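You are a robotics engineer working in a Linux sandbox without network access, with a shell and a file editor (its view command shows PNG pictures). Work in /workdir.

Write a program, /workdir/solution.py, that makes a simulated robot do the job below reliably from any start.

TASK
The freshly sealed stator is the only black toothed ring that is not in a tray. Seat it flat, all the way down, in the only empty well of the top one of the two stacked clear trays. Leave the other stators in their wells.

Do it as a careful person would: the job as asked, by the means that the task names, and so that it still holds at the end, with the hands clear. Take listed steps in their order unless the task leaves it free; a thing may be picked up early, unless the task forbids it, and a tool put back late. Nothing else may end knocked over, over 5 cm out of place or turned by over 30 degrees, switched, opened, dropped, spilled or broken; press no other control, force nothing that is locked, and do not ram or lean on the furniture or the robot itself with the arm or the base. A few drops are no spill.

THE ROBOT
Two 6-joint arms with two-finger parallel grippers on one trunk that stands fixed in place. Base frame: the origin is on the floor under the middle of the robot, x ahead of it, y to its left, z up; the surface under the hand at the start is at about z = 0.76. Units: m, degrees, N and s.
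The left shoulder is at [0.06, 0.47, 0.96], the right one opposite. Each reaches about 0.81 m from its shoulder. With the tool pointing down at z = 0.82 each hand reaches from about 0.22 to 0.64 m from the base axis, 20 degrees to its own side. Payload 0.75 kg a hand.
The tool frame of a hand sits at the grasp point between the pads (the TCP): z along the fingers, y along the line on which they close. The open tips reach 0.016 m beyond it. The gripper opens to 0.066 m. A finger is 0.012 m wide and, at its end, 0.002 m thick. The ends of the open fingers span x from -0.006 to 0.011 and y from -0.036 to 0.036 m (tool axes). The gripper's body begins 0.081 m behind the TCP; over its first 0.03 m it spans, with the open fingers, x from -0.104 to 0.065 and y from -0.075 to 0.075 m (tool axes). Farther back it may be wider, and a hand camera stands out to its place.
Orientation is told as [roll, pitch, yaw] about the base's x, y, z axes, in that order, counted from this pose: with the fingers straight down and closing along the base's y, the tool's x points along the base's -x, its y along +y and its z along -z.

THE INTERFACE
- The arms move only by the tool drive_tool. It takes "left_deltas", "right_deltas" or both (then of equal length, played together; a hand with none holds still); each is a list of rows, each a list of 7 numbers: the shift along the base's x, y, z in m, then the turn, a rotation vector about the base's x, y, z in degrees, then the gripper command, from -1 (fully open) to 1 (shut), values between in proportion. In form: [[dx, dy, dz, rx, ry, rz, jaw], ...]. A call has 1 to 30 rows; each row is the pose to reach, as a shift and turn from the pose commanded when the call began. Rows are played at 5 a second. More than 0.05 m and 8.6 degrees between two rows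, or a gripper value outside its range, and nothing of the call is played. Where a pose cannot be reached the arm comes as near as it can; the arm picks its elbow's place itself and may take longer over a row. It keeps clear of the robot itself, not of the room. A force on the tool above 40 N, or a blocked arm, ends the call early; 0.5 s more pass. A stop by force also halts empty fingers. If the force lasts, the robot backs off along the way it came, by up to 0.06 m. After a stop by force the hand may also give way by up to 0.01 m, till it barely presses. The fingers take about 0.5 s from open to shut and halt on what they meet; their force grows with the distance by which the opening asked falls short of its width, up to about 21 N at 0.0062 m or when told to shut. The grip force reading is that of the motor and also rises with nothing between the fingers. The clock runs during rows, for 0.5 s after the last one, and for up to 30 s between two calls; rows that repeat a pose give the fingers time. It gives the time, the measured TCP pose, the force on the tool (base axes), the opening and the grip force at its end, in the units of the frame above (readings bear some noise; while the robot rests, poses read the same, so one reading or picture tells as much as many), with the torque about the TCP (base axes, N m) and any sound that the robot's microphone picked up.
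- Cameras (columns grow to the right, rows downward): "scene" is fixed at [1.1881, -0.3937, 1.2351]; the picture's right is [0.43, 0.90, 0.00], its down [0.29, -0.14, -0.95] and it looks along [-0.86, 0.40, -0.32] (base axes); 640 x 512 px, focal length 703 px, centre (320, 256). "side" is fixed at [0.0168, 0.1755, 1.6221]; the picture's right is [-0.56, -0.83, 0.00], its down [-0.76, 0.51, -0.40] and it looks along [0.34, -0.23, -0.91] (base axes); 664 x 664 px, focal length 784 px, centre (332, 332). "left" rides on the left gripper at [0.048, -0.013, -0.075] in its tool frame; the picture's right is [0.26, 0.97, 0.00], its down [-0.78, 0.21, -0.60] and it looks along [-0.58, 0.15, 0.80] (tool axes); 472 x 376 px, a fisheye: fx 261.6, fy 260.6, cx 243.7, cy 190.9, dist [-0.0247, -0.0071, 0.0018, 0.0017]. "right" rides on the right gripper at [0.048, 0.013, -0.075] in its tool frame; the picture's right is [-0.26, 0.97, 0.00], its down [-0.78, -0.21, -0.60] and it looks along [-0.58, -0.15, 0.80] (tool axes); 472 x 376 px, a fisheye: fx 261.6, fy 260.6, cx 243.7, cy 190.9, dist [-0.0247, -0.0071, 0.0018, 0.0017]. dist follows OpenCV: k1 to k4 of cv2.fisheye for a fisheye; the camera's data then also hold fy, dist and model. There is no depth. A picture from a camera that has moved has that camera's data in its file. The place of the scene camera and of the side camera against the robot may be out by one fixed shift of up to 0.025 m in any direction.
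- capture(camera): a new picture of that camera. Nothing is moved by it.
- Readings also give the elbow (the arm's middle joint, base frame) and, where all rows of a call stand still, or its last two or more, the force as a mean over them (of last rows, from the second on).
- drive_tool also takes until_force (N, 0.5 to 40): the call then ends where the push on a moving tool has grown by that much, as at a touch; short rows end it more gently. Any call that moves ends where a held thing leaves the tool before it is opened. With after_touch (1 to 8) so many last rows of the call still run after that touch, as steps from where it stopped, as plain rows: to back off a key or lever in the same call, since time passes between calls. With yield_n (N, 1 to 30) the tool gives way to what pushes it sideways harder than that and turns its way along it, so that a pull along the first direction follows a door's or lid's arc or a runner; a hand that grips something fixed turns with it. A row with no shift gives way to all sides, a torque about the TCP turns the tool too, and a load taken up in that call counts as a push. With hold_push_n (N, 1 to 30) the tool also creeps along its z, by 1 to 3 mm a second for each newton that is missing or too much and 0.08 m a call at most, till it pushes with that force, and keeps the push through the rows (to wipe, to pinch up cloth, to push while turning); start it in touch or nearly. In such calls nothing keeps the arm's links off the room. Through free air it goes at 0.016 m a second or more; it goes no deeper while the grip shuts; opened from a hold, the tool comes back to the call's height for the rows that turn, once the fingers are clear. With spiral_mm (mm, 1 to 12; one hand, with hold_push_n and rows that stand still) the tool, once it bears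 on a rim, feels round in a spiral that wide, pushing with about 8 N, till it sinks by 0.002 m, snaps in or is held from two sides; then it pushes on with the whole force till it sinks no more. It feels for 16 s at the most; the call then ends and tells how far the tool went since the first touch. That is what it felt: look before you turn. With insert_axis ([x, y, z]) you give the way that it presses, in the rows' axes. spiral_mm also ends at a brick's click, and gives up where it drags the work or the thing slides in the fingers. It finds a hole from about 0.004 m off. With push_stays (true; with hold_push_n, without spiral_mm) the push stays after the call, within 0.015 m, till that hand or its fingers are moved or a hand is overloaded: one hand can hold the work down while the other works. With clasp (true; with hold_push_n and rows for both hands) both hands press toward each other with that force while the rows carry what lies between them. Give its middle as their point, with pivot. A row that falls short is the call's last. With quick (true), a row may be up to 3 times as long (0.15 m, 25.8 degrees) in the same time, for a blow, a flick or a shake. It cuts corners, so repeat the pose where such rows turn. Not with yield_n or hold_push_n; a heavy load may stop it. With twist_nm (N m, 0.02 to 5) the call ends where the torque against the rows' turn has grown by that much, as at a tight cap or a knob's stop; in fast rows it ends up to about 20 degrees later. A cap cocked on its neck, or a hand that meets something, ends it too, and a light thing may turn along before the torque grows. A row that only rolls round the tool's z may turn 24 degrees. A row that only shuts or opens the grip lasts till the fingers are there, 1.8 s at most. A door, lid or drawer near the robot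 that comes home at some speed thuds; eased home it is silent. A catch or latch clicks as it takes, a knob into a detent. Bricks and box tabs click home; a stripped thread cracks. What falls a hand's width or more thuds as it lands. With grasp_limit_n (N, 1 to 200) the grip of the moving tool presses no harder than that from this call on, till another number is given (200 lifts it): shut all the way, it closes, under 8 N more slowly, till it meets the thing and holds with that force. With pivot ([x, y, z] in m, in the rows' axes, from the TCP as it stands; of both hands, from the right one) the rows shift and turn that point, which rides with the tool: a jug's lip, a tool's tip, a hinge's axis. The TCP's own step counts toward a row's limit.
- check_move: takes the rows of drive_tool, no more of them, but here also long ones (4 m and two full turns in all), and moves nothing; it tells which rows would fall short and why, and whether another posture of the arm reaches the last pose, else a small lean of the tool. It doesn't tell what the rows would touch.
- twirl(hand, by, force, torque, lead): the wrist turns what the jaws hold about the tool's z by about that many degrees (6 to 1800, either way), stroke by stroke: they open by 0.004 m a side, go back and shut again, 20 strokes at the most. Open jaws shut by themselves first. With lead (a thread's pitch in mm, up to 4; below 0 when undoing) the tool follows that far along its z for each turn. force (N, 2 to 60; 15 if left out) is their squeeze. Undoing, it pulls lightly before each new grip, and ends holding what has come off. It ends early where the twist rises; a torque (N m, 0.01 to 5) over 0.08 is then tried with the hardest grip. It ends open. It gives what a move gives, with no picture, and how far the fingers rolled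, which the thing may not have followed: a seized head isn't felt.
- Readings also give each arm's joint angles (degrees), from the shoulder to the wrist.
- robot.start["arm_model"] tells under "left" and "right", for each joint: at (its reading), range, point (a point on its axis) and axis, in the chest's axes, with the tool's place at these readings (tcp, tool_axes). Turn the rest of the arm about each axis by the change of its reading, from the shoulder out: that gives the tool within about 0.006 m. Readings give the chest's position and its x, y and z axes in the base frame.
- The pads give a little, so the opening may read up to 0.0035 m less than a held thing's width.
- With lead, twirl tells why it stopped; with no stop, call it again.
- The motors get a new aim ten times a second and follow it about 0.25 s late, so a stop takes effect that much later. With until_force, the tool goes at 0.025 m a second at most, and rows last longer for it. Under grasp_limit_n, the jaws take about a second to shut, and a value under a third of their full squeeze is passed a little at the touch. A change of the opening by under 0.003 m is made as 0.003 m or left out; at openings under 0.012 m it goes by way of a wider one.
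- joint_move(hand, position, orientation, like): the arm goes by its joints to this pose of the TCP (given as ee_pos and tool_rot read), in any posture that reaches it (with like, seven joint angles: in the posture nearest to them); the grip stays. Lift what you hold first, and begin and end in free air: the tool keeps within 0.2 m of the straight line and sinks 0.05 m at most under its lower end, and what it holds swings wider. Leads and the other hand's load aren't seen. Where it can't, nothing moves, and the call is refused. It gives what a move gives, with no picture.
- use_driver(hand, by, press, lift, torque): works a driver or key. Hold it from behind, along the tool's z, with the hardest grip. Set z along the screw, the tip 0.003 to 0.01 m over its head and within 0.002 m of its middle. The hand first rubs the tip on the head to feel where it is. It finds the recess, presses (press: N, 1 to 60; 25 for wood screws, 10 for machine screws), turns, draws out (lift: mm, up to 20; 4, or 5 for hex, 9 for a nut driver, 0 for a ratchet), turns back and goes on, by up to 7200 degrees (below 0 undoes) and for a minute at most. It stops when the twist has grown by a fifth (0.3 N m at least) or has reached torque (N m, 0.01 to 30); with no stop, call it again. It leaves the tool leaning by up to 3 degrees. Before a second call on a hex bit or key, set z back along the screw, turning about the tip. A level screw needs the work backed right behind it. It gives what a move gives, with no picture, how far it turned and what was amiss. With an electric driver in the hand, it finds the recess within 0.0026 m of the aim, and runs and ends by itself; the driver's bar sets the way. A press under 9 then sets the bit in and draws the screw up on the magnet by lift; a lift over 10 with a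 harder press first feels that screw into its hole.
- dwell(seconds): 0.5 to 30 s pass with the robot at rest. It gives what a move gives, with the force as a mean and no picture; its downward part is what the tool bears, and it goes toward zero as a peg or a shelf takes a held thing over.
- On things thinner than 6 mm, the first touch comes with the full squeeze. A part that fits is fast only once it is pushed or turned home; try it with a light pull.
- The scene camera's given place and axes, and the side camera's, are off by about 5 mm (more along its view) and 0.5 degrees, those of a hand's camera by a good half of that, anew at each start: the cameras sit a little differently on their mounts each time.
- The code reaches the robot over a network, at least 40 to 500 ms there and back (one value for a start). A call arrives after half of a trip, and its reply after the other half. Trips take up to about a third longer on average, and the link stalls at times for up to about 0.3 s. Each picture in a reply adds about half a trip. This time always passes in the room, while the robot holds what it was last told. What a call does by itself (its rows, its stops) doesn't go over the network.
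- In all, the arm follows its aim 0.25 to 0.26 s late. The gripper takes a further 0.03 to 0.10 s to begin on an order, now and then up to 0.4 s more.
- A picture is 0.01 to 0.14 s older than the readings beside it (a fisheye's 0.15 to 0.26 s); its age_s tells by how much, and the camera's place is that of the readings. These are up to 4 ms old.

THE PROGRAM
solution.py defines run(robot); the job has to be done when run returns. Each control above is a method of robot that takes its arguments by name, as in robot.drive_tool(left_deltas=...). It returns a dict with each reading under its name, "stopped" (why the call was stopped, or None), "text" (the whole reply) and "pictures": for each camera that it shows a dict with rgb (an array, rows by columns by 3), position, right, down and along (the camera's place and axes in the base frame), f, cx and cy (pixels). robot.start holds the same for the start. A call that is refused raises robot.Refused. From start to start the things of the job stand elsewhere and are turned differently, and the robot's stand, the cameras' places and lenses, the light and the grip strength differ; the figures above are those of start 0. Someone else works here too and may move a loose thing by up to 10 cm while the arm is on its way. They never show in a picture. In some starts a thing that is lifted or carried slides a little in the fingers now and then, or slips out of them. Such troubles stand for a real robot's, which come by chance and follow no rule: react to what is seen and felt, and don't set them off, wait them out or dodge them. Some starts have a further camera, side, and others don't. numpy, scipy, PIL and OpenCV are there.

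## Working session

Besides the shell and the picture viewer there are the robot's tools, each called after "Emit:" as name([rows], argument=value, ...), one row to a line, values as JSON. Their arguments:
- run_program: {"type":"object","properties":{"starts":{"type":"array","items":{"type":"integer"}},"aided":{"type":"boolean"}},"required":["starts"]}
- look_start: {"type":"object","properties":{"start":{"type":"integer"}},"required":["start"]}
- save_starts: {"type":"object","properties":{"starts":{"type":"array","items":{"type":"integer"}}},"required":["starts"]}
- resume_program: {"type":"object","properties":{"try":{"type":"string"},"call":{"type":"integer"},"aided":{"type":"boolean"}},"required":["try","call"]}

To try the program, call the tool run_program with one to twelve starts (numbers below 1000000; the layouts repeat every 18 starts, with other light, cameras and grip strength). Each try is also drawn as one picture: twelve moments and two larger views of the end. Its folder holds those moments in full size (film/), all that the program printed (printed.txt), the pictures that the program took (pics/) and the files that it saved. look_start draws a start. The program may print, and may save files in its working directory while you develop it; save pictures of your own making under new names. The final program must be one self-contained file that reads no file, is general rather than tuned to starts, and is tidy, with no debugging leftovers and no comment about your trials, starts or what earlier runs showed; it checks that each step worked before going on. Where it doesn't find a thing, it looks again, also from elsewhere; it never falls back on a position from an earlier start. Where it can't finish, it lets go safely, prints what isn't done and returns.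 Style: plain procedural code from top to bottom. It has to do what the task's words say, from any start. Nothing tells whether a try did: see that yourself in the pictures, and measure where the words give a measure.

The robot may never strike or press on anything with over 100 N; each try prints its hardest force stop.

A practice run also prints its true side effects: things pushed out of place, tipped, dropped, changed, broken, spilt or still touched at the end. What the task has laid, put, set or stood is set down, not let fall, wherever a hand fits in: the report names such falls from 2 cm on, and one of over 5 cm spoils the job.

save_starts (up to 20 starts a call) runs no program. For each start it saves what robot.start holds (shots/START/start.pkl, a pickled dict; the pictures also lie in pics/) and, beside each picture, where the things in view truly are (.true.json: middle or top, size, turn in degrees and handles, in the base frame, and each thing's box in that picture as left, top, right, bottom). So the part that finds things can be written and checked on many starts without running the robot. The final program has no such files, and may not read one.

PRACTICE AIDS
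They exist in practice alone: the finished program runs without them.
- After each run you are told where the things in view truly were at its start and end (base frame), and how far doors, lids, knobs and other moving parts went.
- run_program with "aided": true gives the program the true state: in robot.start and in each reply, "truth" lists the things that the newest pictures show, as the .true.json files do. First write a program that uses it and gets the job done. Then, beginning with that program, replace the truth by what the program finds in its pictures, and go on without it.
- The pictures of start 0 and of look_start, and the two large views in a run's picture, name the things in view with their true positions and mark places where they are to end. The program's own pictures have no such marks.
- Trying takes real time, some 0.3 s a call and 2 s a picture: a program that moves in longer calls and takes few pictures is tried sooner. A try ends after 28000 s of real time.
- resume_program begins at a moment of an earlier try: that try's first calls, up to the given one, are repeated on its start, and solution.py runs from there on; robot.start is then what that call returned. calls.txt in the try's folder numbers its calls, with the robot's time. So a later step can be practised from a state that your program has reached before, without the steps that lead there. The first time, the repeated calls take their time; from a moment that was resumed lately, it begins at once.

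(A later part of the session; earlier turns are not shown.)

```bash
cd /workdir; sed -n 285,525p main.py
```

```text
            found.append(fit)
    return found


# ---------------------------------------------------------------- arms

def tool_pose(rig, hand):
    """The TCP and the tool's axes, freed of the lean that the readings don't show."""
    axes = Rotation.from_euler("xyz", rig["now"][hand + "_tool_rot"], degrees=True).as_matrix() @ DOWNWARD
    return np.array(rig["now"][hand + "_ee_pos"], float), rig[hand]["lean"] @ axes


def pose_error(rig, hand, position, axes):
    here, present = tool_pose(rig, hand)
    return np.r_[position - here, Rotation.from_matrix(axes @ present.T).as_rotvec()]


def finger_gap(rig, hand):
    return rig["now"][hand + "_finger_gap"]


def stretch(rig, hand, position, axes):
    """How far the wrist is from the shoulder with the tool in this pose."""
    model = rig[hand]["model"]
    shoulder = np.add(rig["now"]["chest position"], model["point"][1])
    return norm(position - axes[:, 2] * norm(np.subtract(model["tcp"], model["point"][5])) - shoulder)


def wrist_allows(hand, axes):
    """Keeps the tool within a half turn that the wrist can always cross."""
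    return angle_between(axes, turn(-UP * SIDE[hand] * np.radians(40)) @ DOWNWARD) < 88


def jacobian(model, joints):
    spin, offset, lines = np.eye(3), np.zeros(3), []
    for index, angle in zip((0, 1, 3, 4, 5, 6), joints):
        axis, point = np.array(model["axis"][index]), np.array(model["point"][index])
        lines.append((spin @ axis, spin @ point + offset))
        local = turn(axis * (angle - np.radians(model["at"][index])))
        spin, offset = spin @ local, offset + spin @ (point - local @ point)
    tcp = spin @ model["tcp"] + offset
    return np.array([np.r_[np.cross(axis, tcp - point), axis] for axis, point in lines]).T


def drive(rig, hand, position, axes, pace=0.025):
    """One straight move, each joint's command led by its play. Tells whether it ran to its end."""
    arm = rig[hand]
    way = pose_error(rig, hand, position, axes)
    count = int(np.ceil(max(norm(way[:3]) / pace, norm(way[3:]) / 0.1, 1)))
    joints = np.radians(np.delete(rig["now"][hand + "_joint angles"], 2))
    lead, rows = arm["lead"], []
    for number in range(1, min(count, 28) + 2):
        rates = jacobian(arm["model"], joints)
        step = np.linalg.pinv(rates, rcond=0.01) @ way / count
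        joints = joints + step * (number <= count)
        lead = np.clip(lead + np.clip(10 * step, -PLAY, PLAY), -PLAY, PLAY)
        row = way * min(number / count, 1) + rates @ (lead - arm["lead"])
        rows.append([*row[:3], *np.degrees(row[3:]), 1 - 2 * arm["gap"] / OPEN])
    rig["now"].update(rig["robot"].drive_tool(**{hand + "_deltas": rows}))
    arm["lead"] = 0 * PLAY if rig["now"]["stopped"] else lead
    return not rig["now"]["stopped"]


def move(rig, hand, position, axes, within=0.004, pace=0.025):
    """Drives until the readings are this near the pose. Gives up if a move is stopped or far short."""
    for _ in range(3):
        if not drive(rig, hand, position, axes, pace):
            return False
        error = pose_error(rig, hand, position, axes)
        if norm(error[:3]) < within and norm(error[3:]) < 0.02 + 4 * within:
            break
    return norm(error[:3]) < within + 0.005


def travel(rig, hand, position, axes=DOWNWARD, within=0.015):
    """Takes the empty hand through free air, straight up first if it is low."""
    here, present = tool_pose(rig, hand)
    if here[2] < BENCH + 0.11:
        move(rig, hand, np.r_[here[:2], BENCH + 0.125], present, 0.012, 0.015)
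    if norm(pose_error(rig, hand, position, axes) * [1, 1, 1, 0.2, 0.2, 0.2]) < within:
        return True
    return move(rig, hand, position, axes, within) or move(rig, hand, position, axes, within)


def own_side(hand, place):
    return np.multiply(place, [1, SIDE[hand], 1])


def set_gap(rig, hand, gap):
    if gap != rig[hand]["gap"]:
        rig[hand]["gap"] = gap
        rig["now"].update(rig["robot"].drive_tool(**{hand + "_deltas": [[0] * 6 + [1 - 2 * gap / OPEN]] * 4}))


def hand_view(rig, hand, picture):
    """A hand camera's view from where the camera truly sits, with the fingers masked out."""
    arm, gap = rig[hand], finger_gap(rig, hand)
    view = dict(make_view(picture), position=arm["given_eye"], axes=arm["sight"])
    if gap > OPEN - 0.001 and arm["mount_seen"] < 0.9:
        shift, seen = fit_mount(view, gap)
        if seen > arm["mount_seen"]:
            arm.update(eye=arm["given_eye"] + shift, mount_seen=seen)
    view["position"] = arm["eye"]
    for side, part in product((-1, 1), (FINGER, KNUCKLE)):
        hide(view, (part + [0, gap / 2, 0]) * [1, side, 1])
    axes = np.array([picture["right"], picture["down"], picture["along"]]).T @ arm["sight"].T
    position = picture["position"] - axes @ arm["given_eye"]
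    axes = arm["lean"] @ axes
    return dict(view, position=position + axes @ arm["eye"], axes=axes @ arm["sight"], tcp=position)


def look(rig, camera):
    picture = rig["robot"].capture(camera=camera)["pictures"][camera]
    return hand_view(rig, camera, picture) if camera in SIDE else make_view(picture)


def make_rig(robot):
    """The newest readings, and what is known of each arm and its camera."""
    rig = dict(robot=robot, now=dict(robot.start))
    for hand in SIDE:
        rig[hand] = dict(model=robot.start["arm_model"][hand], lead=0 * PLAY, gap=OPEN, lean=np.eye(3), mount_seen=0.3)
        picture = robot.start["pictures"][hand]
        position, axes = tool_pose(rig, hand)
        view = make_view(picture)
        eye = (view["position"] - position) @ axes
        rig[hand].update(given_eye=eye, eye=eye, sight=axes.T @ view["axes"])
        hand_view(rig, hand, picture)
    return rig


# ---------------------------------------------------------------- the tray

def fit_grid(places):
    """The level, square-cornered grid on which most of the places lie: origin, steps and taken cells."""
    best = None
    for origin, first, second in permutations(places, 3):
        steps = np.array([first - origin, second - origin])
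        sizes = norm(steps, axis=1)
        if sizes.min() < 0.085 or sizes.max() > 0.14 or np.cross(*steps)[2] < 0.985 * sizes.prod():
            continue
        for _ in range(2):
            cells = np.round((places - origin) @ np.linalg.pinv(steps))
            misses = norm(origin + cells @ steps - places, axis=1)
            near = misses < 0.013
            grid = np.linalg.lstsq(np.c_[np.ones(near.sum()), cells[near]], places[near], rcond=None)[0]
            origin, steps = grid[0], grid[1:]
        merit = near.sum() - 50 * misses[near].mean()
        if near.sum() >= 5 and (best is None or merit > best[0]):
            best = (merit, origin, steps, cells[near])
    return best and best[1:]


def looks_empty(view, place, dark):
    """Whether the well at this place is in view and much brighter than a stator."""
    grey, clear = sample(view, ring_of(place))
    return clear.mean() > 0.7 and np.percentile(grey[clear > 0], 20) > 1.25 * dark


def ring_of(place):
    """Points on the dark top of a stator that lies flat at this place."""
    r, angle = np.meshgrid(np.linspace(0.022, 0.034, 4), np.radians(np.arange(0, 360, 5)))
    return place + np.dstack([r * np.cos(angle), r * np.sin(angle), np.full(r.shape, HUB_TOP)])


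def read_tray(view, stators):
    """The tray from the stators in a view, if their grid has just one empty cell; else None."""
    grid = fit_grid(np.array([stator["place"] for stator in stators]))
    if grid is None:
        return None
    origin, steps, taken = grid
    dark = np.median([np.median(sample(view, ring_of(origin + cell @ steps))[0]) for cell in taken])
    cells = np.array(list(product(*(np.arange(low, high + 1) for low, high in zip(taken.min(0), taken.max(0))))))
    empty = [cell for cell in cells
             if norm(taken - cell, axis=1).min() > 0 and looks_empty(view, origin + cell @ steps, dark)]
    if len(empty) != 1:
        return None
    normal = np.cross(*steps) / norm(np.cross(*steps))
    return dict(well=origin + empty[0] @ steps, steps=steps, normal=normal, cells=cells - empty[0])


def level(rig, hand, view, tray, stators):
    """Turns the hand's frame about its TCP so that the tray is level, and all that was seen with it."""
    fix = alignment(tray["normal"], UP)
    rig[hand]["lean"] = fix @ rig[hand]["lean"]
    tray.update(well=view["tcp"] + fix @ (tray["well"] - view["tcp"]), steps=tray["steps"] @ fix.T, normal=UP)
    for thing, key in [(view, "position")] + [(stator, "place") for stator in stators]:
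        thing.update({key: view["tcp"] + fix @ (thing[key] - view["tcp"]), "axes": fix @ thing["axes"]})


def beyond_wells(tray, points):
    """How far the points lie outside the rectangle of the wells' middles."""
    index = (points - tray["well"])[..., :2] @ np.linalg.inv(tray["steps"][:, :2])
    over = np.maximum(tray["cells"].min(0) - index, index - tray["cells"].max(0))
    return (over * norm(tray["steps"], axis=1)).max(-1)


def neighbours(tray):
    """Places of the other stators in the tray, the nearest to the well first."""
    offsets = tray["cells"] @ tray["steps"]
    return tray["well"] + offsets[np.argsort(norm(offsets, axis=1))[1:]]


def sweep(rig, hands):
    """Takes the hands to one lookout after another and yields each time a hand stands at one."""
    for place, hand in product(LOOKOUTS, hands):
        travel(rig, OTHER[hand], own_side(OTHER[hand], REST))
        travel(rig, hand, own_side(hand, place))
        yield hand


def find_tray(rig):
    """The tray and the hand that is to serve it, or None."""
    for hand in chain(["right"], sweep(rig, ("right", "left"))):
        view = look(rig, hand)
        tray = read_tray(view, find_stators(view, BENCH + 0.035))
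        if tray:
            level(rig, hand, view, tray, [])
            return dict(tray, hand="left" if tray["well"][1] > 0 else "right")
    return None


def follow_tray(view, tray):
    """Corrects the tray's pose by the well's neighbours in a close view. Tells how many were seen."""
    rows, misses = [np.diag([1 / 0.01] * 3 + [1 / 0.025] * 3)], [np.zeros(6)]
    for place in neighbours(tray)[:7]:
        fit = fit_stator(view, place, tray["normal"])
        if fit and norm(fit["place"] - place) < 0.03:
            patch = cut_patch(view, place)
            doubt = np.array([[0.002], [0.002], [0.02 * patch["distance"]]]) / fit["cover"] ** 2
            rows.append(patch["frame"] / doubt @ np.c_[np.eye(3), np.cross(np.eye(3), place - view["tcp"]).T])
            misses.append(patch["frame"] / doubt @ (fit["place"] - place))
    change = np.linalg.lstsq(np.vstack(rows), np.concatenate(misses), rcond=None)[0]
    spin = turn(change[3:])
    tray.update(well=view["tcp"] + spin @ (tray["well"] - view["tcp"]) + change[:3],
                steps=tray["steps"] @ spin.T, normal=spin @ tray["normal"])
    return len(rows) - 1


# ---------------------------------------------------------------- the sealed stator

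def is_sealed(rig, view, tray, stator, margin):
```

Emit:
run_program(starts=[1,3,5,6,8,9], aided=true)

```text
start 1: the program ran to its end; ended at 54 s after 34 calls; force stops 0; side effects: none; picture: runs/009_start1/film.png
truly, at the start (base frame, m): sealed stator middle [0.294, 0.05, 0.773], turned 56.0 degrees; upper tray empty well top [0.45, -0.104, 0.789], turned -90.0 degrees; bare stator middle [0.34, -0.104, 0.802], turned -90.0 degrees; bare stator middle [0.34, -0.225, 0.802], turned -90.0 degrees; bare stator middle [0.338, -0.106, 0.774], turned -109.0 degrees; nozzle cap middle [0.52, 0.2, 0.784], turned -90.0 degrees; grooved block middle [0.32, 0.3, 0.765], turned -90.0 degrees; bare stator middle [0.45, -0.223, 0.802], turned -90.0 degrees; drip pan middle [0.528, 0.26, 0.768], turned -89.0 degrees; bare stator middle [0.34, -0.343, 0.802], turned -90.0 degrees; sealant tube middle [0.612, 0.06, 0.77], turned 0.0 degrees; bare stator middle [0.56, -0.105, 0.802], turned 160.0 degrees; upper stator tray middle [0.504, -0.225, 0.805], turned -90.0 degrees; bare stator middle [0.339, -0.346, 0.774], turned 165.0 degrees; bare stator middle [0.558, -0.105, 0.774], turned -7.0 degrees; lower stator tray middle [0.503, -0.226, 0.778], turned -90.0 degrees
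truly, at the end (base frame, m): sealed stator middle [0.45, -0.109, 0.802], turned -40.0 degrees; upper tray empty well top [0.445, -0.108, 0.789], turned -89.0 degrees; bare stator middle [0.335, -0.109, 0.802], turned -89.0 degrees; bare stator middle [0.338, -0.23, 0.802], turned -89.0 degrees; bare stator middle [0.448, -0.226, 0.802], turned -89.0 degrees; bare stator middle [0.338, -0.106, 0.774], turned -109.0 degrees; grooved block middle [0.32, 0.3, 0.765], turned -90.0 degrees; upper stator tray middle [0.502, -0.227, 0.805], turned -89.0 degrees; bare stator middle [0.556, -0.106, 0.802], turned 161.0 degrees; lower stator tray middle [0.503, -0.226, 0.778], turned -90.0 degrees; bare stator middle [0.556, -0.227, 0.802], turned -164.0 degrees; bare stator middle [0.558, -0.105, 0.774], turned -7.0 degrees; bare stator middle [0.34, -0.348, 0.802], turned -89.0 degrees; bare stator middle [0.45, -0.346, 0.802], turned -89.0 degrees; bare stator middle [0.558, -0.226, 0.774], turned 130.0 degrees; rag middle [0.361, 0.499, 0.769], its own corners [[0.281, 0.51, 0.761], [0.29, 0.42, 0.767], [0.449, 0.51, 0.766], [0.427, 0.562, 0.76]], 59% lying open
  choose_hand -> [right, 0.548] 
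  pick_up -> held([ 3.8 25.7  9.1] n[-11.2  -0.3]) 
  lower -> 0.0042192931413729306 
  is_seated -> True off [ 6.9 -0.4 -4.2]
Done: the sealed stator lies flat in the well, level with its neighbours.
cpu 21 s

start 3: the program ran to its end; ended at 136 s after 81 calls; force stops 0; side effects: none; picture: runs/009_start3/film.png
truly, at the start (base frame, m): sealed stator middle [0.3, 0.08, 0.773], turned 14.0 degrees; upper tray empty well top [0.45, -0.104, 0.789], turned -90.0 degrees; bare stator middle [0.34, -0.104, 0.802], turned -90.0 degrees; bare stator middle [0.34, -0.225, 0.802], turned -90.0 degrees; bare stator middle [0.338, -0.106, 0.774], turned -109.0 degrees; grooved block middle [0.32, 0.3, 0.765], turned -90.0 degrees; nozzle cap middle [0.52, 0.2, 0.784], turned -90.0 degrees; bare stator middle [0.45, -0.223, 0.802], turned -90.0 degrees; drip pan middle [0.528, 0.26, 0.768], turned -89.0 degrees; bare stator middle [0.34, -0.343, 0.802], turned -90.0 degrees; upper stator tray middle [0.504, -0.225, 0.805], turned -90.0 degrees; bare stator middle [0.339, -0.346, 0.774], turned 165.0 degrees; bare stator middle [0.56, -0.105, 0.802], turned 160.0 degrees; lower stator tray middle [0.503, -0.226, 0.778], turned -90.0 degrees; sealant tube middle [0.612, 0.06, 0.77], turned 0.0 degrees; bare stator middle [0.45, -0.343, 0.802], turned -90.0 degrees
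truly, at the end (base frame, m): sealed stator middle [0.451, -0.106, 0.802], turned -81.0 degrees; upper tray empty well top [0.447, -0.107, 0.789], turned -89.0 degrees; bare stator middle [0.337, -0.107, 0.802], turned -89.0 degrees; bare stator middle [0.339, -0.228, 0.802], turned -89.0 degrees; bare stator middle [0.449, -0.225, 0.802], turned -89.0 degrees; bare stator middle [0.338, -0.106, 0.774], turned -109.0 degrees; grooved block middle [0.32, 0.3, 0.765], turned -90.0 degrees; upper stator tray middle [0.503, -0.226, 0.805], turned -89.0 degrees; bare stator middle [0.557, -0.106, 0.802], turned 161.0 degrees; lower stator tray middle [0.503, -0.226, 0.778], turned -90.0 degrees; bare stator middle [0.557, -0.226, 0.802], turned -164.0 degrees; bare stator middle [0.558, -0.105, 0.774], turned -7.0 degrees; bare stator middle [0.34, -0.346, 0.802], turned -89.0 degrees; bare stator middle [0.45, -0.345, 0.802], turned -89.0 degrees; bare stator middle [0.558, -0.226, 0.774], turned 130.0 degrees; rag middle [0.361, 0.499, 0.769], its own corners [[0.281, 0.51, 0.761], [0.29, 0.42, 0.767], [0.449, 0.51, 0.766], [0.427, 0.562, 0.76]], 59% lying open
  choose_hand -> [right, 0.548] 
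  pick_up -> held([ 5.4 24.9  8.8] n[-20.   -1.4]) 
-4.5  5.8] [ 0.2 -0.5 -0.5] F [-5.9, -15.5, -2.3] reach 0.562 STOP stopped in row 7 (right hand): the held thing left the tool; the commanded pose is now the measured one
  choose_hand -> [right, 0.548] 
  pick_up -> held([ 4.3 25.8 12.3] n[-12.6  -1.6]) 
 -1.9 11.9] [-0.2 -0.2 -0.7] F [-4.0, -9.9, -2.8] reach 0.566 STOP stopped in row 6 (right hand): the held thing left the tool; the commanded pose is now the measured one
  choose_hand -> [right, 0.548] 
  pick_up -> held([ 4.7 24.4  6.5] n[-18.3  -1. ]) 
  lower -> 0.005899519048270578 
  is_seated -> True off [ 6.5  0.2 -3.4]
Done: the sealed stator lies flat in the well, level with its neighbours.
cpu 35 s

start 5: the program ran to its end; ended at 95 s after 47 calls; force stops 0; side effects: none; picture: runs/009_start5/film.png
truly, at the start (base frame, m): sealed stator middle [0.234, 0.134, 0.773], turned -5.0 degrees; upper tray empty well top [0.4, -0.104, 0.789], turned -90.0 degrees; bare stator middle [0.29, -0.104, 0.802], turned -90.0 degrees; bare stator middle [0.288, -0.106, 0.774], turned -109.0 degrees; bare stator middle [0.29, -0.225, 0.802], turned -90.0 degrees; bare stator middle [0.4, -0.223, 0.802], turned -90.0 degrees; bare stator middle [0.51, -0.105, 0.802], turned 160.0 degrees; upper stator tray middle [0.455, -0.224, 0.805], turned -90.0 degrees; bare stator middle [0.508, -0.105, 0.774], turned -7.0 degrees; lower stator tray middle [0.454, -0.226, 0.778], turned -90.0 degrees; bare stator middle [0.508, -0.225, 0.802], turned -165.0 degrees; bare stator middle [0.509, -0.225, 0.774], turned 130.0 degrees; bare stator middle [0.29, -0.343, 0.802], turned -90.0 degrees; bare stator middle [0.4, -0.343, 0.802], turned -90.0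 degrees; bare stator middle [0.289, -0.346, 0.774], turned 165.0 degrees; bare stator middle [0.399, -0.346, 0.774], turned -144.0 degrees
truly, at the end (base frame, m): sealed stator middle [0.402, -0.102, 0.802], turned -108.0 degrees; upper tray empty well top [0.402, -0.101, 0.789], turned -91.0 degrees; bare stator middle [0.292, -0.099, 0.802], turned -91.0 degrees; bare stator middle [0.291, -0.22, 0.802], turned -91.0 degrees; grooved block middle [0.27, 0.3, 0.765], turned -90.0 degrees; bare stator middle [0.29, -0.103, 0.774], turned -110.0 degrees; bare stator middle [0.401, -0.219, 0.802], turned -91.0 degrees; upper stator tray middle [0.455, -0.222, 0.805], turned -91.0 degrees; bare stator middle [0.513, -0.103, 0.802], turned 159.0 degrees; lower stator tray middle [0.454, -0.224, 0.778], turned -90.0 degrees; bare stator middle [0.509, -0.223, 0.802], turned -166.0 degrees; bare stator middle [0.51, -0.104, 0.774], turned -8.0 degrees; bare stator middle [0.289, -0.338, 0.802], turned -91.0 degrees; rag middle [0.311, 0.499, 0.769], its own corners [[0.231, 0.51, 0.761], [0.24, 0.42, 0.767], [0.399, 0.51, 0.766], [0.377, 0.563, 0.76]], 59% lying open; bare stator middle [0.399, -0.339, 0.802], turned -91.0 degrees; bare stator middle [0.509, -0.224, 0.774], turned 129.0 degrees
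  choose_hand -> [left, 0.548] 
  pick_up -> None 
  choose_hand -> [right, 0.548] 
  pick_up -> held([  4.6 -25.3   9.7] n[-9.  -0.1]) 
  lower -> 0.005154563340199929 
  is_seated -> True off [ 1.8 -0.5 -3.4]
Done: the sealed stator lies flat in the well, level with its neighbours.
cpu 27 s

start 6: the program ran to its end; ended at 57 s after 33 calls; force stops 0; side effects: none; picture: runs/009_start6/film.png
truly, at the start (base frame, m): sealed stator middle [0.333, 0.073, 0.773], turned -95.0 degrees; upper tray empty well top [0.45, -0.104, 0.789], turned -90.0 degrees; bare stator middle [0.34, -0.104, 0.802], turned -90.0 degrees; bare stator middle [0.34, -0.225, 0.802], turned -90.0 degrees; bare stator middle [0.338, -0.106, 0.774], turned -109.0 degrees; nozzle cap middle [0.52, 0.2, 0.784], turned -90.0 degrees; grooved block middle [0.32, 0.3, 0.765], turned -90.0 degrees; bare stator middle [0.45, -0.223, 0.802], turned -90.0 degrees; upper stator tray middle [0.504, -0.225, 0.805], turned -90.0 degrees; bare stator middle [0.34, -0.343, 0.802], turned -90.0 degrees; drip pan middle [0.528, 0.26, 0.768], turned -89.0 degrees; lower stator tray middle [0.503, -0.226, 0.778], turned -90.0 degrees; bare stator middle [0.56, -0.105, 0.802], turned 160.0 degrees; sealant tube middle [0.612, 0.06, 0.77], turned 0.0 degrees; bare stator middle [0.45, -0.343, 0.802], turned -90.0 degrees; bare stator middle [0.339, -0.346, 0.774], turned 165.0 degrees
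truly, at the end (base frame, m): sealed stator middle [0.448, -0.107, 0.802], turned -167.0 degrees; upper tray empty well top [0.447, -0.107, 0.789], turned -89.0 degrees; bare stator middle [0.338, -0.106, 0.802], turned -90.0 degrees; bare stator middle [0.339, -0.227, 0.802], turned -89.0 degrees; bare stator middle [0.338, -0.106, 0.774], turned -109.0 degrees; bare stator middle [0.449, -0.224, 0.802], turned -89.0 degrees; grooved block middle [0.32, 0.3, 0.765], turned -90.0 degrees; upper stator tray middle [0.503, -0.226, 0.805], turned -89.0 degrees; bare stator middle [0.558, -0.105, 0.802], turned 160.0 degrees; lower stator tray middle [0.503, -0.226, 0.778], turned -90.0 degrees; bare stator middle [0.557, -0.226, 0.802], turned -164.0 degrees; bare stator middle [0.558, -0.105, 0.774], turned -7.0 degrees; bare stator middle [0.34, -0.345, 0.802], turned -89.0 degrees; bare stator middle [0.45, -0.345, 0.802], turned -89.0 degrees; bare stator middle [0.559, -0.226, 0.774], turned 130.0 degrees; rag middle [0.361, 0.499, 0.769], its own corners [[0.281, 0.51, 0.761], [0.29, 0.42, 0.767], [0.449, 0.51, 0.766], [0.427, 0.562, 0.76]], 59% lying open
  choose_hand -> [right, 0.548] 
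  pick_up -> held([ 4.6 25.5 11. ] n[-13.1   0. ]) 
  lower -> 0.004813988811346541 
  is_seated -> True off [ 0.9  1.6 -1.3]
Done: the sealed stator lies flat in the well, level with its neighbours.
cpu 19 s

start 8: the program ran to its end; ended at 172 s after 107 calls; force stops 0; side effects: none; picture: runs/009_start8/film.png
truly, at the start (base frame, m): sealed stator middle [0.382, 0.071, 0.773], turned -63.0 degrees; upper tray empty well top [0.45, -0.104, 0.789], turned -90.0 degrees; bare stator middle [0.34, -0.104, 0.802], turned -90.0 degrees; bare stator middle [0.34, -0.225, 0.802], turned -90.0 degrees; bare stator middle [0.338, -0.106, 0.774], turned -109.0 degrees; bare stator middle [0.45, -0.223, 0.802], turned -90.0 degrees; bare stator middle [0.34, -0.343, 0.802], turned -90.0 degrees; upper stator tray middle [0.504, -0.225, 0.805], turned -90.0 degrees; bare stator middle [0.339, -0.346, 0.774], turned 165.0 degrees; bare stator middle [0.45, -0.343, 0.802], turned -90.0 degrees; lower stator tray middle [0.503, -0.226, 0.778], turned -90.0 degrees; bare stator middle [0.558, -0.226, 0.802], turned -165.0 degrees; bare stator middle [0.56, -0.105, 0.802], turned 160.0 degrees; grooved block middle [0.32, 0.3, 0.765], turned -90.0 degrees; bare stator middle [0.449, -0.346, 0.774], turned -144.0 degrees; bare stator middle [0.559, -0.225, 0.774], turned 130.0 degrees
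truly, at the end (base frame, m): sealed stator middle [0.455, -0.106, 0.802], turned 154.0 degrees; upper tray empty well top [0.451, -0.103, 0.789], turned -91.0 degrees; bare stator middle [0.341, -0.102, 0.802], turned -90.0 degrees; bare stator middle [0.34, -0.223, 0.802], turned -90.0 degrees; bare stator middle [0.45, -0.222, 0.802], turned -90.0 degrees; bare stator middle [0.338, -0.105, 0.774], turned -109.0 degrees; grooved block middle [0.32, 0.3, 0.765], turned -90.0 degrees; upper stator tray middle [0.504, -0.223, 0.805], turned -91.0 degrees; bare stator middle [0.561, -0.104, 0.802], turned 160.0 degrees; lower stator tray middle [0.503, -0.225, 0.778], turned -90.0 degrees; bare stator middle [0.558, -0.225, 0.802], turned -165.0 degrees; bare stator middle [0.558, -0.105, 0.774], turned -7.0 degrees; bare stator middle [0.339, -0.341, 0.802], turned -90.0 degrees; bare stator middle [0.449, -0.342, 0.802], turned -90.0 degrees; bare stator middle [0.559, -0.225, 0.774], turned 130.0 degrees; rag middle [0.361, 0.499, 0.769], its own corners [[0.281, 0.51, 0.761], [0.29, 0.42, 0.767], [0.449, 0.51, 0.766], [0.427, 0.562, 0.76]], 59% lying open
  choose_hand -> [left, 0.548] 
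  pick_up -> held([  2.1 -25.9  12. ] n[-0.9 -0.1]) 
  lower -> -0.001150553495093183 
  choose_hand -> [right, 0.548] 
  pick_up -> None 
  choose_hand -> [left, 0.548] 
  pick_up -> held([  1.8 -26.2   9.7] n[1.3 1.3]) 
  lower -> -6.812177716585942e-05 
  choose_hand -> [right, 0.548] 
  pick_up -> held([  4.9 -24.8  11.4] n[-13.1   0.2]) 
  lower -> 0.003943672571743222 
  is_seated -> True off [ 6.5 -1.6 -3.8]
Done: the sealed stator lies flat in the well, level with its neighbours.
cpu 41 s

start 9: the program ran to its end; ended at 121 s after 67 calls; force stops 0; side effects: none; picture: runs/009_start9/film.png
truly, at the start (base frame, m): sealed stator middle [0.264, 0.108, 0.773], turned -134.0 degrees; upper tray empty well top [0.4, -0.104, 0.789], turned -90.0 degrees; nozzle cap middle [0.47, 0.2, 0.784], turned -90.0 degrees; bare stator middle [0.29, -0.104, 0.802], turned -90.0 degrees; drip pan middle [0.477, 0.26, 0.768], turned -88.0 degrees; grooved block middle [0.27, 0.3, 0.765], turned -90.0 degrees; bare stator middle [0.29, -0.225, 0.802], turned -90.0 degrees; bare stator middle [0.288, -0.106, 0.774], turned -109.0 degrees; bare stator middle [0.4, -0.223, 0.802], turned -90.0 degrees; sealant tube middle [0.562, 0.06, 0.77], turned 0.0 degrees; upper stator tray middle [0.455, -0.224, 0.805], turned -90.0 degrees; bare stator middle [0.29, -0.343, 0.802], turned -90.0 degrees; bare stator middle [0.51, -0.105, 0.802], turned 160.0 degrees; lower stator tray middle [0.454, -0.226, 0.778], turned -90.0 degrees; bare stator middle [0.289, -0.346, 0.774], turned 165.0 degrees; bare stator middle [0.4, -0.343, 0.802], turned -90.0 degrees
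truly, at the end (base frame, m): sealed stator middle [0.4, -0.106, 0.802], turned 89.0 degrees; upper tray empty well top [0.396, -0.107, 0.789], turned -89.0 degrees; bare stator middle [0.287, -0.107, 0.802], turned -89.0 degrees; bare stator middle [0.289, -0.228, 0.802], turned -89.0 degrees; grooved block middle [0.27, 0.3, 0.765], turned -90.0 degrees; bare stator middle [0.288, -0.106, 0.774], turned -109.0 degrees; bare stator middle [0.399, -0.225, 0.802], turned -89.0 degrees; upper stator tray middle [0.453, -0.226, 0.805], turned -89.0 degrees; bare stator middle [0.507, -0.106, 0.802], turned 161.0 degrees; lower stator tray middle [0.453, -0.226, 0.778], turned -90.0 degrees; bare stator middle [0.507, -0.226, 0.802], turned -164.0 degrees; bare stator middle [0.508, -0.105, 0.774], turned -7.0 degrees; rag middle [0.311, 0.499, 0.769], its own corners [[0.231, 0.51, 0.761], [0.24, 0.42, 0.767], [0.399, 0.51, 0.766], [0.377, 0.563, 0.76]], 59% lying open; bare stator middle [0.29, -0.346, 0.802], turned -89.0 degrees; bare stator middle [0.4, -0.345, 0.802], turned -89.0 degrees; bare stator middle [0.509, -0.225, 0.774], turned 130.0 degrees
truly, parts that move: test button slides from 0 (shut) to 4 (open) mm: -0 at the start, -0 to -0 on the way, -0 at the end
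  choose_hand -> [right, 0.548] 
  pick_up -> held([  5.4 -25.   10.4] n[-18.2   1.1]) 
  lower -> -0.0013667299515709398 
  choose_hand -> [right, 0.548] 
  pick_up -> held([ 3.7 25.7 11.8] n[-5.1  0.6]) 
  lower -> 0.00170607054570016 
  is_seated -> True off [ 4.4  1.4 -2.8]
Done: the sealed stator lies flat in the well, level with its neighbours.
cpu 27 s
```

```bash
cd /workdir; cut -c1-230 runs/009_start3/trace.txt
```

```text
    #0 look right find_tray TRUTH [0.3, 0.08, 0.773] yaw 14.0 tilt 0
  read_tray -> tray([ 0.4604 -0.1041  0.8096] steps [[-0.0084, -0.1159], [0.1084, -0.0061]] cells 12 n[-2.6  1.3]) 
  find_tray -> tray([ 0.448  -0.0979  0.8014] steps [[-0.0083, -0.116], [0.1085, -0.0062]] cells 12 n[0. 0.]) 
      t7 left to [0.27 0.3  1.  ] rot [-0.2, -0.1, -0.1] err [-0.2 -0.3 -4.6] [0.2 0.1 0.1] F [10.6, -9.8, 5.0] reach 0.361 
      t9 right to [ 0.378  -0.1179  1.0214] rot [-1.3, -2.0, 0.1] err [-0.1  1.1  2.2] [ 0.  -0.6 -0.1] F [-11.9, -13.1, -3.8] reach 0.542 
    #1 look right overlook TRUTH [0.3, 0.08, 0.773] yaw 14.0 tilt 0
  read_tray -> tray([ 0.4494 -0.096   0.8021] steps [[-0.0044, -0.1183], [0.1093, -0.0057]] cells 12 n[-0.2 -0.7]) 
     track fit([0.3082 0.0982 0.7625] n[-1.4 -6.1] yaw 12 s0.87 c0.47)
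  overlook -> fit([0.3082 0.0982 0.7625] n[-1.4 -6.1] yaw 12 s0.87 c0.47) 
  find_sealed -> fit([0.3082 0.0982 0.7625] n[-1.4 -6.1] yaw 12 s0.87 c0.47) 
  is_seated -> False off [-140.6  196.9  -39.1]
  plan_grip -> grip([ -0.4 -25.   12. ] lean 20) 
  choose_hand -> [right, 0.548] 
  plan_grip -> grip([ -0.4 -25.   12. ] lean 20) 
      t17 right to [0.2913 0.0623 0.877 ] rot [5.4, -25.3, 9.9] err [1.3 2.3 4.2] [-0.4  0.1  0.4] F [-4.8, -15.0, 1.9] reach 0.533 
    #2 look right pick_up TRUTH [0.3, 0.08, 0.773] yaw 14.0 tilt 0
     track fit([0.2894 0.0978 0.7792] n[-1.4 -4.3] yaw 14 s0.87 c0.91)
  plan_grip -> grip([ -0.4 -25.   12. ] lean 20) 
      t20 right to [0.2933 0.0684 0.8442] rot [2.5, -24.9, 12.8] err [-2.5  3.2 -0.1] [0.4 0.1 0.2] F [-7.2, -21.4, 0.8] reach 0.538 
      t22 right to [0.2933 0.0684 0.8442] rot [3.4, -24.7, 12.8] err [ 2.4 -1.7 -0.2] [-0.4 -0.3 -0.1] F [-4.3, -16.4, 3.0] reach 0.538 
    #3 look right pick_up TRUTH [0.3, 0.08, 0.773] yaw 14.0 tilt 0
     track fit([0.289  0.0962 0.7786] n[ 0.2 -3.7] yaw 14 s0.84 c0.93)
      t23 right to [0.2946 0.0692 0.8169] rot [2.6, -23.2, 12.9] err [-0.2  1.2 -0.6] [0.1 0.  0.1] F [-6.4, -19.5, 3.6] reach 0.540 
    #4 look right pick_up TRUTH [0.3, 0.08, 0.773] yaw 14.0 tilt 0
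     track fit([0.2897 0.0946 0.7782] n[ 0.1 -3.8] yaw 14 s0.84 c0.86)
      t26 right to [0.2953 0.0695 0.7885] rot [2.2, -23.3, 13.1] err [-0.5  2.3  1.7] [0.5 0.1 0.1] F [-5.6, -13.9, 5.1] reach 0.538 
    #5 look right pick_up TRUTH [0.3, 0.08, 0.773] yaw 14.0 tilt 0
     track fit([0.2898 0.0937 0.7779] n[-0.3 -5.7] yaw 14 s0.80 c0.73)
    #6 look right held_stator TRUTH [0.299, 0.078, 0.773] yaw 17.0 tilt 0
     track fit([0.2884 0.0915 0.7777] n[ 0.3 -4.7] yaw 17 s0.77 c0.68)
  held_stator -> view held([ 5.4 24.9  8.8] n[-20.   -1.4]) at [0.2884 0.0915 0.7777] gap 0.0289
  pick_up -> held([ 5.4 24.9  8.8] n[-20.   -1.4]) 
      t31 right to [0.2962 0.0681 0.8723] rot [-2.9, -21.9, 15.4] err [ 2.2 -4.5  5.8] [ 0.2 -0.5 -0.5] F [-5.9, -15.5, -2.3] reach 0.562 STOP stopped in row 7 (right hand): the held thing left the tool; the commanded pose is now 
  held_stator -> None held([ 5.4 24.9  8.8] n[-20.   -1.4]) at [0.2858 0.0959 0.8557] gap 0.0
  put_in_well -> True 
      t34 right to [0.2945 0.0727 0.9119] rot [-3.5, -21.4, 15.6] err [-0.1 -1.   7.4] [ 0.7 -0.4  0.1] F [0.8, 1.6, -8.4] reach 0.574 
      t38 right to [ 0.32 -0.14  1.04] rot [-0.7, -2.8, -0.5] err [ -3.   -5.4 -15.3] [0.2 0.1 0.5] F [11.0, 16.2, 4.5] reach 0.505 
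      t39 right to [ 0.32 -0.14  1.04] rot [-0.7, -2.8, -0.1] err [-0.1 -0.1  0.7] [0.2 0.1 0.1] F [11.5, 16.2, 6.2] reach 0.505 
      t42 right to [ 0.3788 -0.1188  1.0216] rot [-0.6, -2.5, 0.0] err [0.4 1.4 3.5] [ 0.  -0.2  0. ] F [-14.5, -15.3, -7.7] reach 0.542 
    #7 look right overlook TRUTH [0.299, 0.066, 0.773] yaw -16.0 tilt 0
  read_tray -> tray([ 0.4493 -0.0992  0.8012] steps [[-0.1091, 0.0055], [-0.0051, -0.118]] cells 12 n[0.  0.3]) 
  overlook -> None 
    #8 look left find_sealed TRUTH [0.299, 0.066, 0.773] yaw -16.0 tilt 0
     track fit([0.3003 0.0681 0.7667] n[-0.7  1.6] yaw -15 s0.84 c1.00)
  find_sealed -> fit([0.3003 0.0681 0.7667] n[-0.7  1.6] yaw -15 s0.84 c1.00) 
  is_seated -> False off [-149.   166.3  -34.6]
  plan_grip -> grip([ 17.4 -18.   12. ] lean 20) 
  choose_hand -> [right, 0.548] 
  plan_grip -> grip([ 17.4 -18.   12. ] lean 20) 
      t53 right to [0.2938 0.0378 0.8858] rot [-2.4, -22.3, 31.0] err [2.8 1.1 0.3] [-1.6 -0.3 -0.2] F [-5.4, -18.6, 1.9] reach 0.521 
    #9 look right pick_up TRUTH [0.299, 0.066, 0.773] yaw -16.0 tilt 0
     track fit([0.2915 0.0848 0.7768] n[-2.4 -4.5] yaw -61 s0.76 c0.99)
  plan_grip -> grip([17.4 18.  12. ] lean 15) 
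      t58 right to [0.3114 0.0703 0.8788] rot [-2.2, -21.2, 74.7] err [-0.8  3.6  1.6] [-1.7 -1.4  0.1] F [-7.8, -14.5, 1.2] reach 0.538 
      t60 right to [0.3129 0.073  0.8439] rot [-4.4, -20.1, 76.0] err [ 0.8 -1.6 -0.5] [-0.1  0.3 -0.5] F [-7.0, -17.9, 2.8] reach 0.536 
    #10 look right pick_up TRUTH [0.299, 0.066, 0.773] yaw -16.0 tilt 0
     track fit([0.2911 0.0804 0.7742] n[ 0.2 -5.7] yaw -62 s0.74 c0.91)
      t62 right to [0.3152 0.0694 0.8132] rot [-1.1, -20.0, 72.6] err [-0.3  3.3  0.6] [ 0.4 -0.   0.3] F [0.8, 4.2, 4.8] reach 0.530 
      t63 right to [0.3152 0.0694 0.8132] rot [-0.8, -20.6, 72.9] err [ 0.9 -1.2 -0.1] [-0.2 -0.1 -0. ] F [-8.2, -18.1, 2.1] reach 0.530 
    #11 look right pick_up TRUTH [0.299, 0.066, 0.773] yaw -16.0 tilt 0
     track fit([0.2912 0.0785 0.775 ] n[ 0.9 -4.1] yaw -63 s0.70 c0.86)
      t65 right to [0.3153 0.0704 0.786 ] rot [-0.9, -18.4, 72.5] err [ 0.6 -0.2 -0.8] [ 0.3  0.1 -0.1] F [-9.4, -20.5, 3.1] reach 0.536 
    #12 look right pick_up TRUTH [0.299, 0.066, 0.773] yaw -16.0 tilt 0
     track fit([0.2914 0.0777 0.7746] n[ 1.4 -4.6] yaw -63 s0.66 c0.75)
    #13 look right held_stator TRUTH [0.297, 0.067, 0.773] yaw -16.0 tilt 1
     track fit([0.2896 0.079  0.7748] n[ 1.5 -6.5] yaw -63 s0.65 c0.68)
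  held_stator -> view held([ 4.3 25.8 12.3] n[-12.6  -1.6]) at [0.2896 0.079  0.7748] gap 0.0276
  pick_up -> held([ 4.3 25.8 12.3] n[-12.6  -1.6]) 
      t70 right to [0.3143 0.0726 0.875 ] rot [-4.3, -12.8, 73.7] err [-1.7 -1.9 11.9] [-0.2 -0.2 -0.7] F [-4.0, -9.9, -2.8] reach 0.566 STOP stopped in row 6 (right hand): the held thing left the tool; the commanded pose is now t
  held_stator -> None held([ 4.3 25.8 12.3] n[-12.6  -1.6]) at [0.2912 0.0807 0.8495] gap 0.0
  put_in_well -> True 
      t74 right to [0.3155 0.0748 0.9083] rot [-4.0, -12.0, 73.3] err [-0.7 -0.5  7.7] [ 0.8 -0.3  0.2] F [-0.7, -0.2, -8.4] reach 0.575 
      t78 right to [ 0.32 -0.14  1.04] rot [-5.3, -1.6, 0.7] err [ -2.1  -3.9 -14.4] [ 4.5 -1.1 -0.7] F [8.9, 13.7, 1.8] reach 0.505 
      t79 right to [ 0.32 -0.14  1.04] rot [-0.6, -2.7, -0.3] err [-0.3 -0.5 -1.4] [-0.2 -0.   0.3] F [10.9, 15.7, 5.1] reach 0.505 
      t82 right to [ 0.3794 -0.1182  1.0213] rot [-0.9, -2.5, 0.2] err [0.8 0.7 1.7] [ 0.1 -0.2 -0.2] F [-12.4, -15.7, -7.6] reach 0.542 
    #14 look right overlook TRUTH [0.303, 0.071, 0.773] yaw -21.0 tilt 0
  read_tray -> tray([ 0.4487 -0.0974  0.8018] steps [[-0.1096, 0.0058], [-0.0042, -0.1185]] cells 12 n[ 0.2 -0.4]) 
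     track fit([0.3114 0.084  0.7695] n[ 0.7 -3.4] yaw 156 s0.86 c0.45)
  overlook -> fit([0.3114 0.084  0.7695] n[ 0.7 -3.4] yaw 156 s0.86 c0.45) 
  find_sealed -> fit([0.3114 0.084  0.7695] n[ 0.7 -3.4] yaw 156 s0.86 c0.45) 
  is_seated -> False off [-137.8  182.8  -32.4]
  plan_grip -> grip([-17.4  18.   12. ] lean 20) 
  choose_hand -> [right, 0.548] 
  plan_grip -> grip([-17.4  18.   12. ] lean 20) 
      t91 right to [0.3014 0.0492 0.886 ] rot [3.2, -22.9, 19.5] err [1.5 0.2 1.3] [-0.8 -0.1  0. ] F [-4.8, -15.5, 1.8] reach 0.528 
    #15 look right pick_up TRUTH [0.303, 0.071, 0.773] yaw -21.0 tilt 0
     track fit([0.2944 0.088  0.779 ] n[-1.4 -3. ] yaw -22 s0.86 c0.92)
  plan_grip -> grip([ 17.4 -18.   12. ] lean 20) 
      t95 right to [0.302  0.0613 0.8449] rot [0.8, -24.2, 22.8] err [1.5 2.9 1.3] [ 0.2 -0.4 -0.2] F [-5.1, -16.5, 3.6] reach 0.529 
      t96 right to [0.302  0.0613 0.8449] rot [0.7, -24.5, 22.7] err [-0.2  0.6  0.3] [ 0.2 -0.1 -0.1] F [-6.0, -20.9, 1.3] reach 0.529 
    #16 look right pick_up TRUTH [0.303, 0.071, 0.773] yaw -21.0 tilt 0
     track fit([0.2932 0.0866 0.7784] n[-0.7 -2.8] yaw -22 s0.84 c0.91)
      t98 right to [0.3021 0.0615 0.8172] rot [1.0, -24.1, 22.6] err [-1.9  1.5  0.6] [-0.1  0.2  0.2] F [-0.6, 3.9, 6.0] reach 0.528 
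    #17 look right pick_up TRUTH [0.303, 0.071, 0.773] yaw -21.0 tilt 0
     track fit([0.2927 0.0854 0.7782] n[-0.7 -3.3] yaw -22 s0.83 c0.85)
      t100 right to [0.3021 0.0616 0.7889] rot [1.2, -24.0, 23.1] err [ 2.1 -1.2 -3.3] [ 0.2 -0.  -0. ] F [1.2, 2.2, 7.9] reach 0.525 
    #18 look right pick_up TRUTH [0.303, 0.071, 0.773] yaw -21.0 tilt 0
     track fit([0.2931 0.085  0.7776] n[-0.8 -4.6] yaw -22 s0.76 c0.75)
      t102 right to [0.3024 0.061  0.7878] rot [2.7, -24.7, 22.1] err [-2.6  1.2  3.4] [-0.   0.   0.2] F [5.6, 18.6, -5.8] reach 0.520 
    #19 look right pick_up TRUTH [0.303, 0.071, 0.773] yaw -21.0 tilt 0
     track fit([0.2933 0.0847 0.7782] n[-1.1 -5.1] yaw -21 s0.75 c0.72)
    #20 look right held_stator TRUTH [0.304, 0.068, 0.774] yaw -20.0 tilt 1
     track fit([0.2936 0.082  0.7792] n[-2.1 -6.2] yaw -20 s0.74 c0.67)
  held_stator -> view held([ 4.7 24.4  6.5] n[-18.3  -1. ]) at [0.2936 0.082  0.7792] gap 0.0296
  pick_up -> held([ 4.7 24.4  6.5] n[-18.3  -1. ]) 
      t106 right to [0.3054 0.0607 0.87  ] rot [-3.4, -19.5, 24.4] err [ 1.5 -2.4  9.3] [ 1.1 -0.5 -0.2] F [0.6, -0.5, -12.6] reach 0.551 
      t108 right to [0.3054 0.0607 0.87  ] rot [-2.6, -20.6, 23.9] err [-1.3 -0.1  2.9] [-0.   0.2  0. ] F [10.3, 28.1, -4.4] reach 0.551 
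    #21 look right held_stator TRUTH [0.302, 0.071, 0.853] yaw -20.0 tilt 6
     track fit([0.2951 0.0829 0.8592] n[-4.5 -1.8] yaw -21 s0.70 c0.66)
  held_stator -> view held([ 4.2 25.   6.5] n[-13.6  -0.9]) at [0.2951 0.0829 0.8592] gap 0.0289
      t112 right to [ 0.4364 -0.1203  0.8695] rot [-2.3, -17.2, -36.2] err [  2.3  -3.4 -10.6] [ 2.8 -0.5 -0.1] F [-10.2, -12.6, -4.5] reach 0.521 
      t113 right to [ 0.4364 -0.1203  0.8695] rot [-0.1, -15.7, -37.1] err [0.9 0.4 2.4] [ 0.2 -0.4  0.3] F [15.7, 18.4, -5.4] reach 0.521 
    #22 look right held_stator TRUTH [0.451, -0.108, 0.856] yaw -81.0 tilt 5
     track fit([ 0.4483 -0.0987  0.8586] n[0.1 1. ] yaw -81 s0.57 c0.67)
  held_stator -> view held([ 4.8 25.4  7. ] n[-12.8  -0.4]) at [ 0.4483 -0.0987  0.8586] gap 0.0289
  follow_tray -> 2 tray([ 0.4505 -0.0982  0.7998] steps [[-0.1096, 0.0052], [-0.0035, -0.1185]] cells 12 n[-0.1 -0.1])
      t115 right to [ 0.4377 -0.1204  0.8528] rot [1.5, -15.1, -37.2] err [ 1.2  0.6 -3. ] [-0.5  0.3  0. ] F [3.5, 3.1, 2.9] reach 0.517 
      t116 right to [ 0.4377 -0.1204  0.8528] rot [0.8, -15.4, -36.7] err [-1.7  2.  -1.6] [ 0.2  0.1 -0.3] F [-13.8, -15.6, -1.6] reach 0.517 
      t118 right to [ 0.4377 -0.1204  0.8528] rot [1.2, -15.0, -37.2] err [ 0.8 -4.3 -0.8] [-0.3  0.   0.1] F [-5.5, -6.8, 2.0] reach 0.517 
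    #23 look right held_stator TRUTH [0.452, -0.104, 0.843] yaw -81.0 tilt 5
     track fit([ 0.4495 -0.0942  0.846 ] n[ 0.  -0.3] yaw -81 s0.63 c0.67)
  held_stator -> view held([ 4.7 25.1  6.7] n[-12.9  -0.2]) at [ 0.4495 -0.0942  0.846 ] gap 0.0289
  follow_tray -> 2 tray([ 0.4489 -0.0966  0.8   ] steps [[-0.1096, 0.0044], [-0.0027, -0.1185]] cells 12 n[ 0.  -0.1])
      t121 right to [ 0.4363 -0.1185  0.8197] rot [1.2, -15.5, -37.3] err [-1.3  2.1 -2.2] [0.1 0.4 0.2] F [2.9, 4.0, 6.1] reach 0.513 
      t122 right to [ 0.4363 -0.1185  0.8027] rot [2.4, -15.4, -37.2] err [ -3.   -1.7 -10.9] [-0.9  1.  -0.2] F [-2.6, -6.9, 13.5] reach 0.511 
  lower -> 0.005899519048270578 
    #24 look right held_stator TRUTH [0.455, -0.105, 0.804] yaw -81.0 tilt 3
     track fit([ 0.4517 -0.0946  0.8062] n[-0.7 -1.1] yaw -81 s0.69 c0.67)
  held_stator -> view held([ 5.  25.   6.9] n[-13.1  -0.1]) at [ 0.4517 -0.0946  0.8062] gap 0.0286
  put_in_well -> True 
      t127 right to [ 0.4392 -0.1167  0.8594] rot [0.6, -14.8, -36.9] err [ 3.5  1.1 14.3] [ 0.9 -1.5  0.2] F [-1.0, -1.6, -8.9] reach 0.517 
      t129 right to [ 0.4392 -0.1167  0.8594] rot [2.3, -15.7, -36.8] err [-0.1  1.   0.9] [ 0.1  0.2 -0.3] F [14.2, 17.4, -3.2] reach 0.517 
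      t130 right to [ 0.4393 -0.1177  0.885 ] rot [2.3, -15.6, -37.0] err [-0.8 -1.4 -0.4] [-0.1 -0.1  0.2] F [0.2, -0.7, -9.7] reach 0.521 
      t132 right to [ 0.32 -0.14  1.04] rot [2.0, -0.8, -1.1] err [ -5.4  -7.9 -10.3] [-2.4 -1.7  1.2] F [0.8, -0.9, -9.8] reach 0.505 
      t136 right to [ 0.3789 -0.1166  1.02  ] rot [-0.7, -2.4, 0.3] err [-0.7  5.2  5.6] [ 0.2 -0.2 -0.3] F [-12.3, -13.7, -6.0] reach 0.542 
    #25 look right overlook TRUTH [0.451, -0.106, 0.802] yaw -81.0 tilt 0
  read_tray -> None 
  follow_tray -> 7 tray([ 0.4464 -0.1011  0.8026] steps [[-0.1096, 0.004], [-0.0022, -0.1185]] cells 12 n[-0.2 -0.4])
     track fit([ 0.4522 -0.1021  0.7989] n[-3.3  0.7] yaw -84 s0.82 c0.99)
  overlook -> fit([ 0.4522 -0.1021  0.7989] n[-3.3  0.7] yaw -84 s0.82 c0.99) 
  find_sealed -> fit([ 0.4522 -0.1021  0.7989] n[-3.3  0.7] yaw -84 s0.82 c0.99) 
  is_seated -> True off [ 6.5  0.2 -3.4]
Done: the sealed stator lies flat in the well, level with its neighbours.
```

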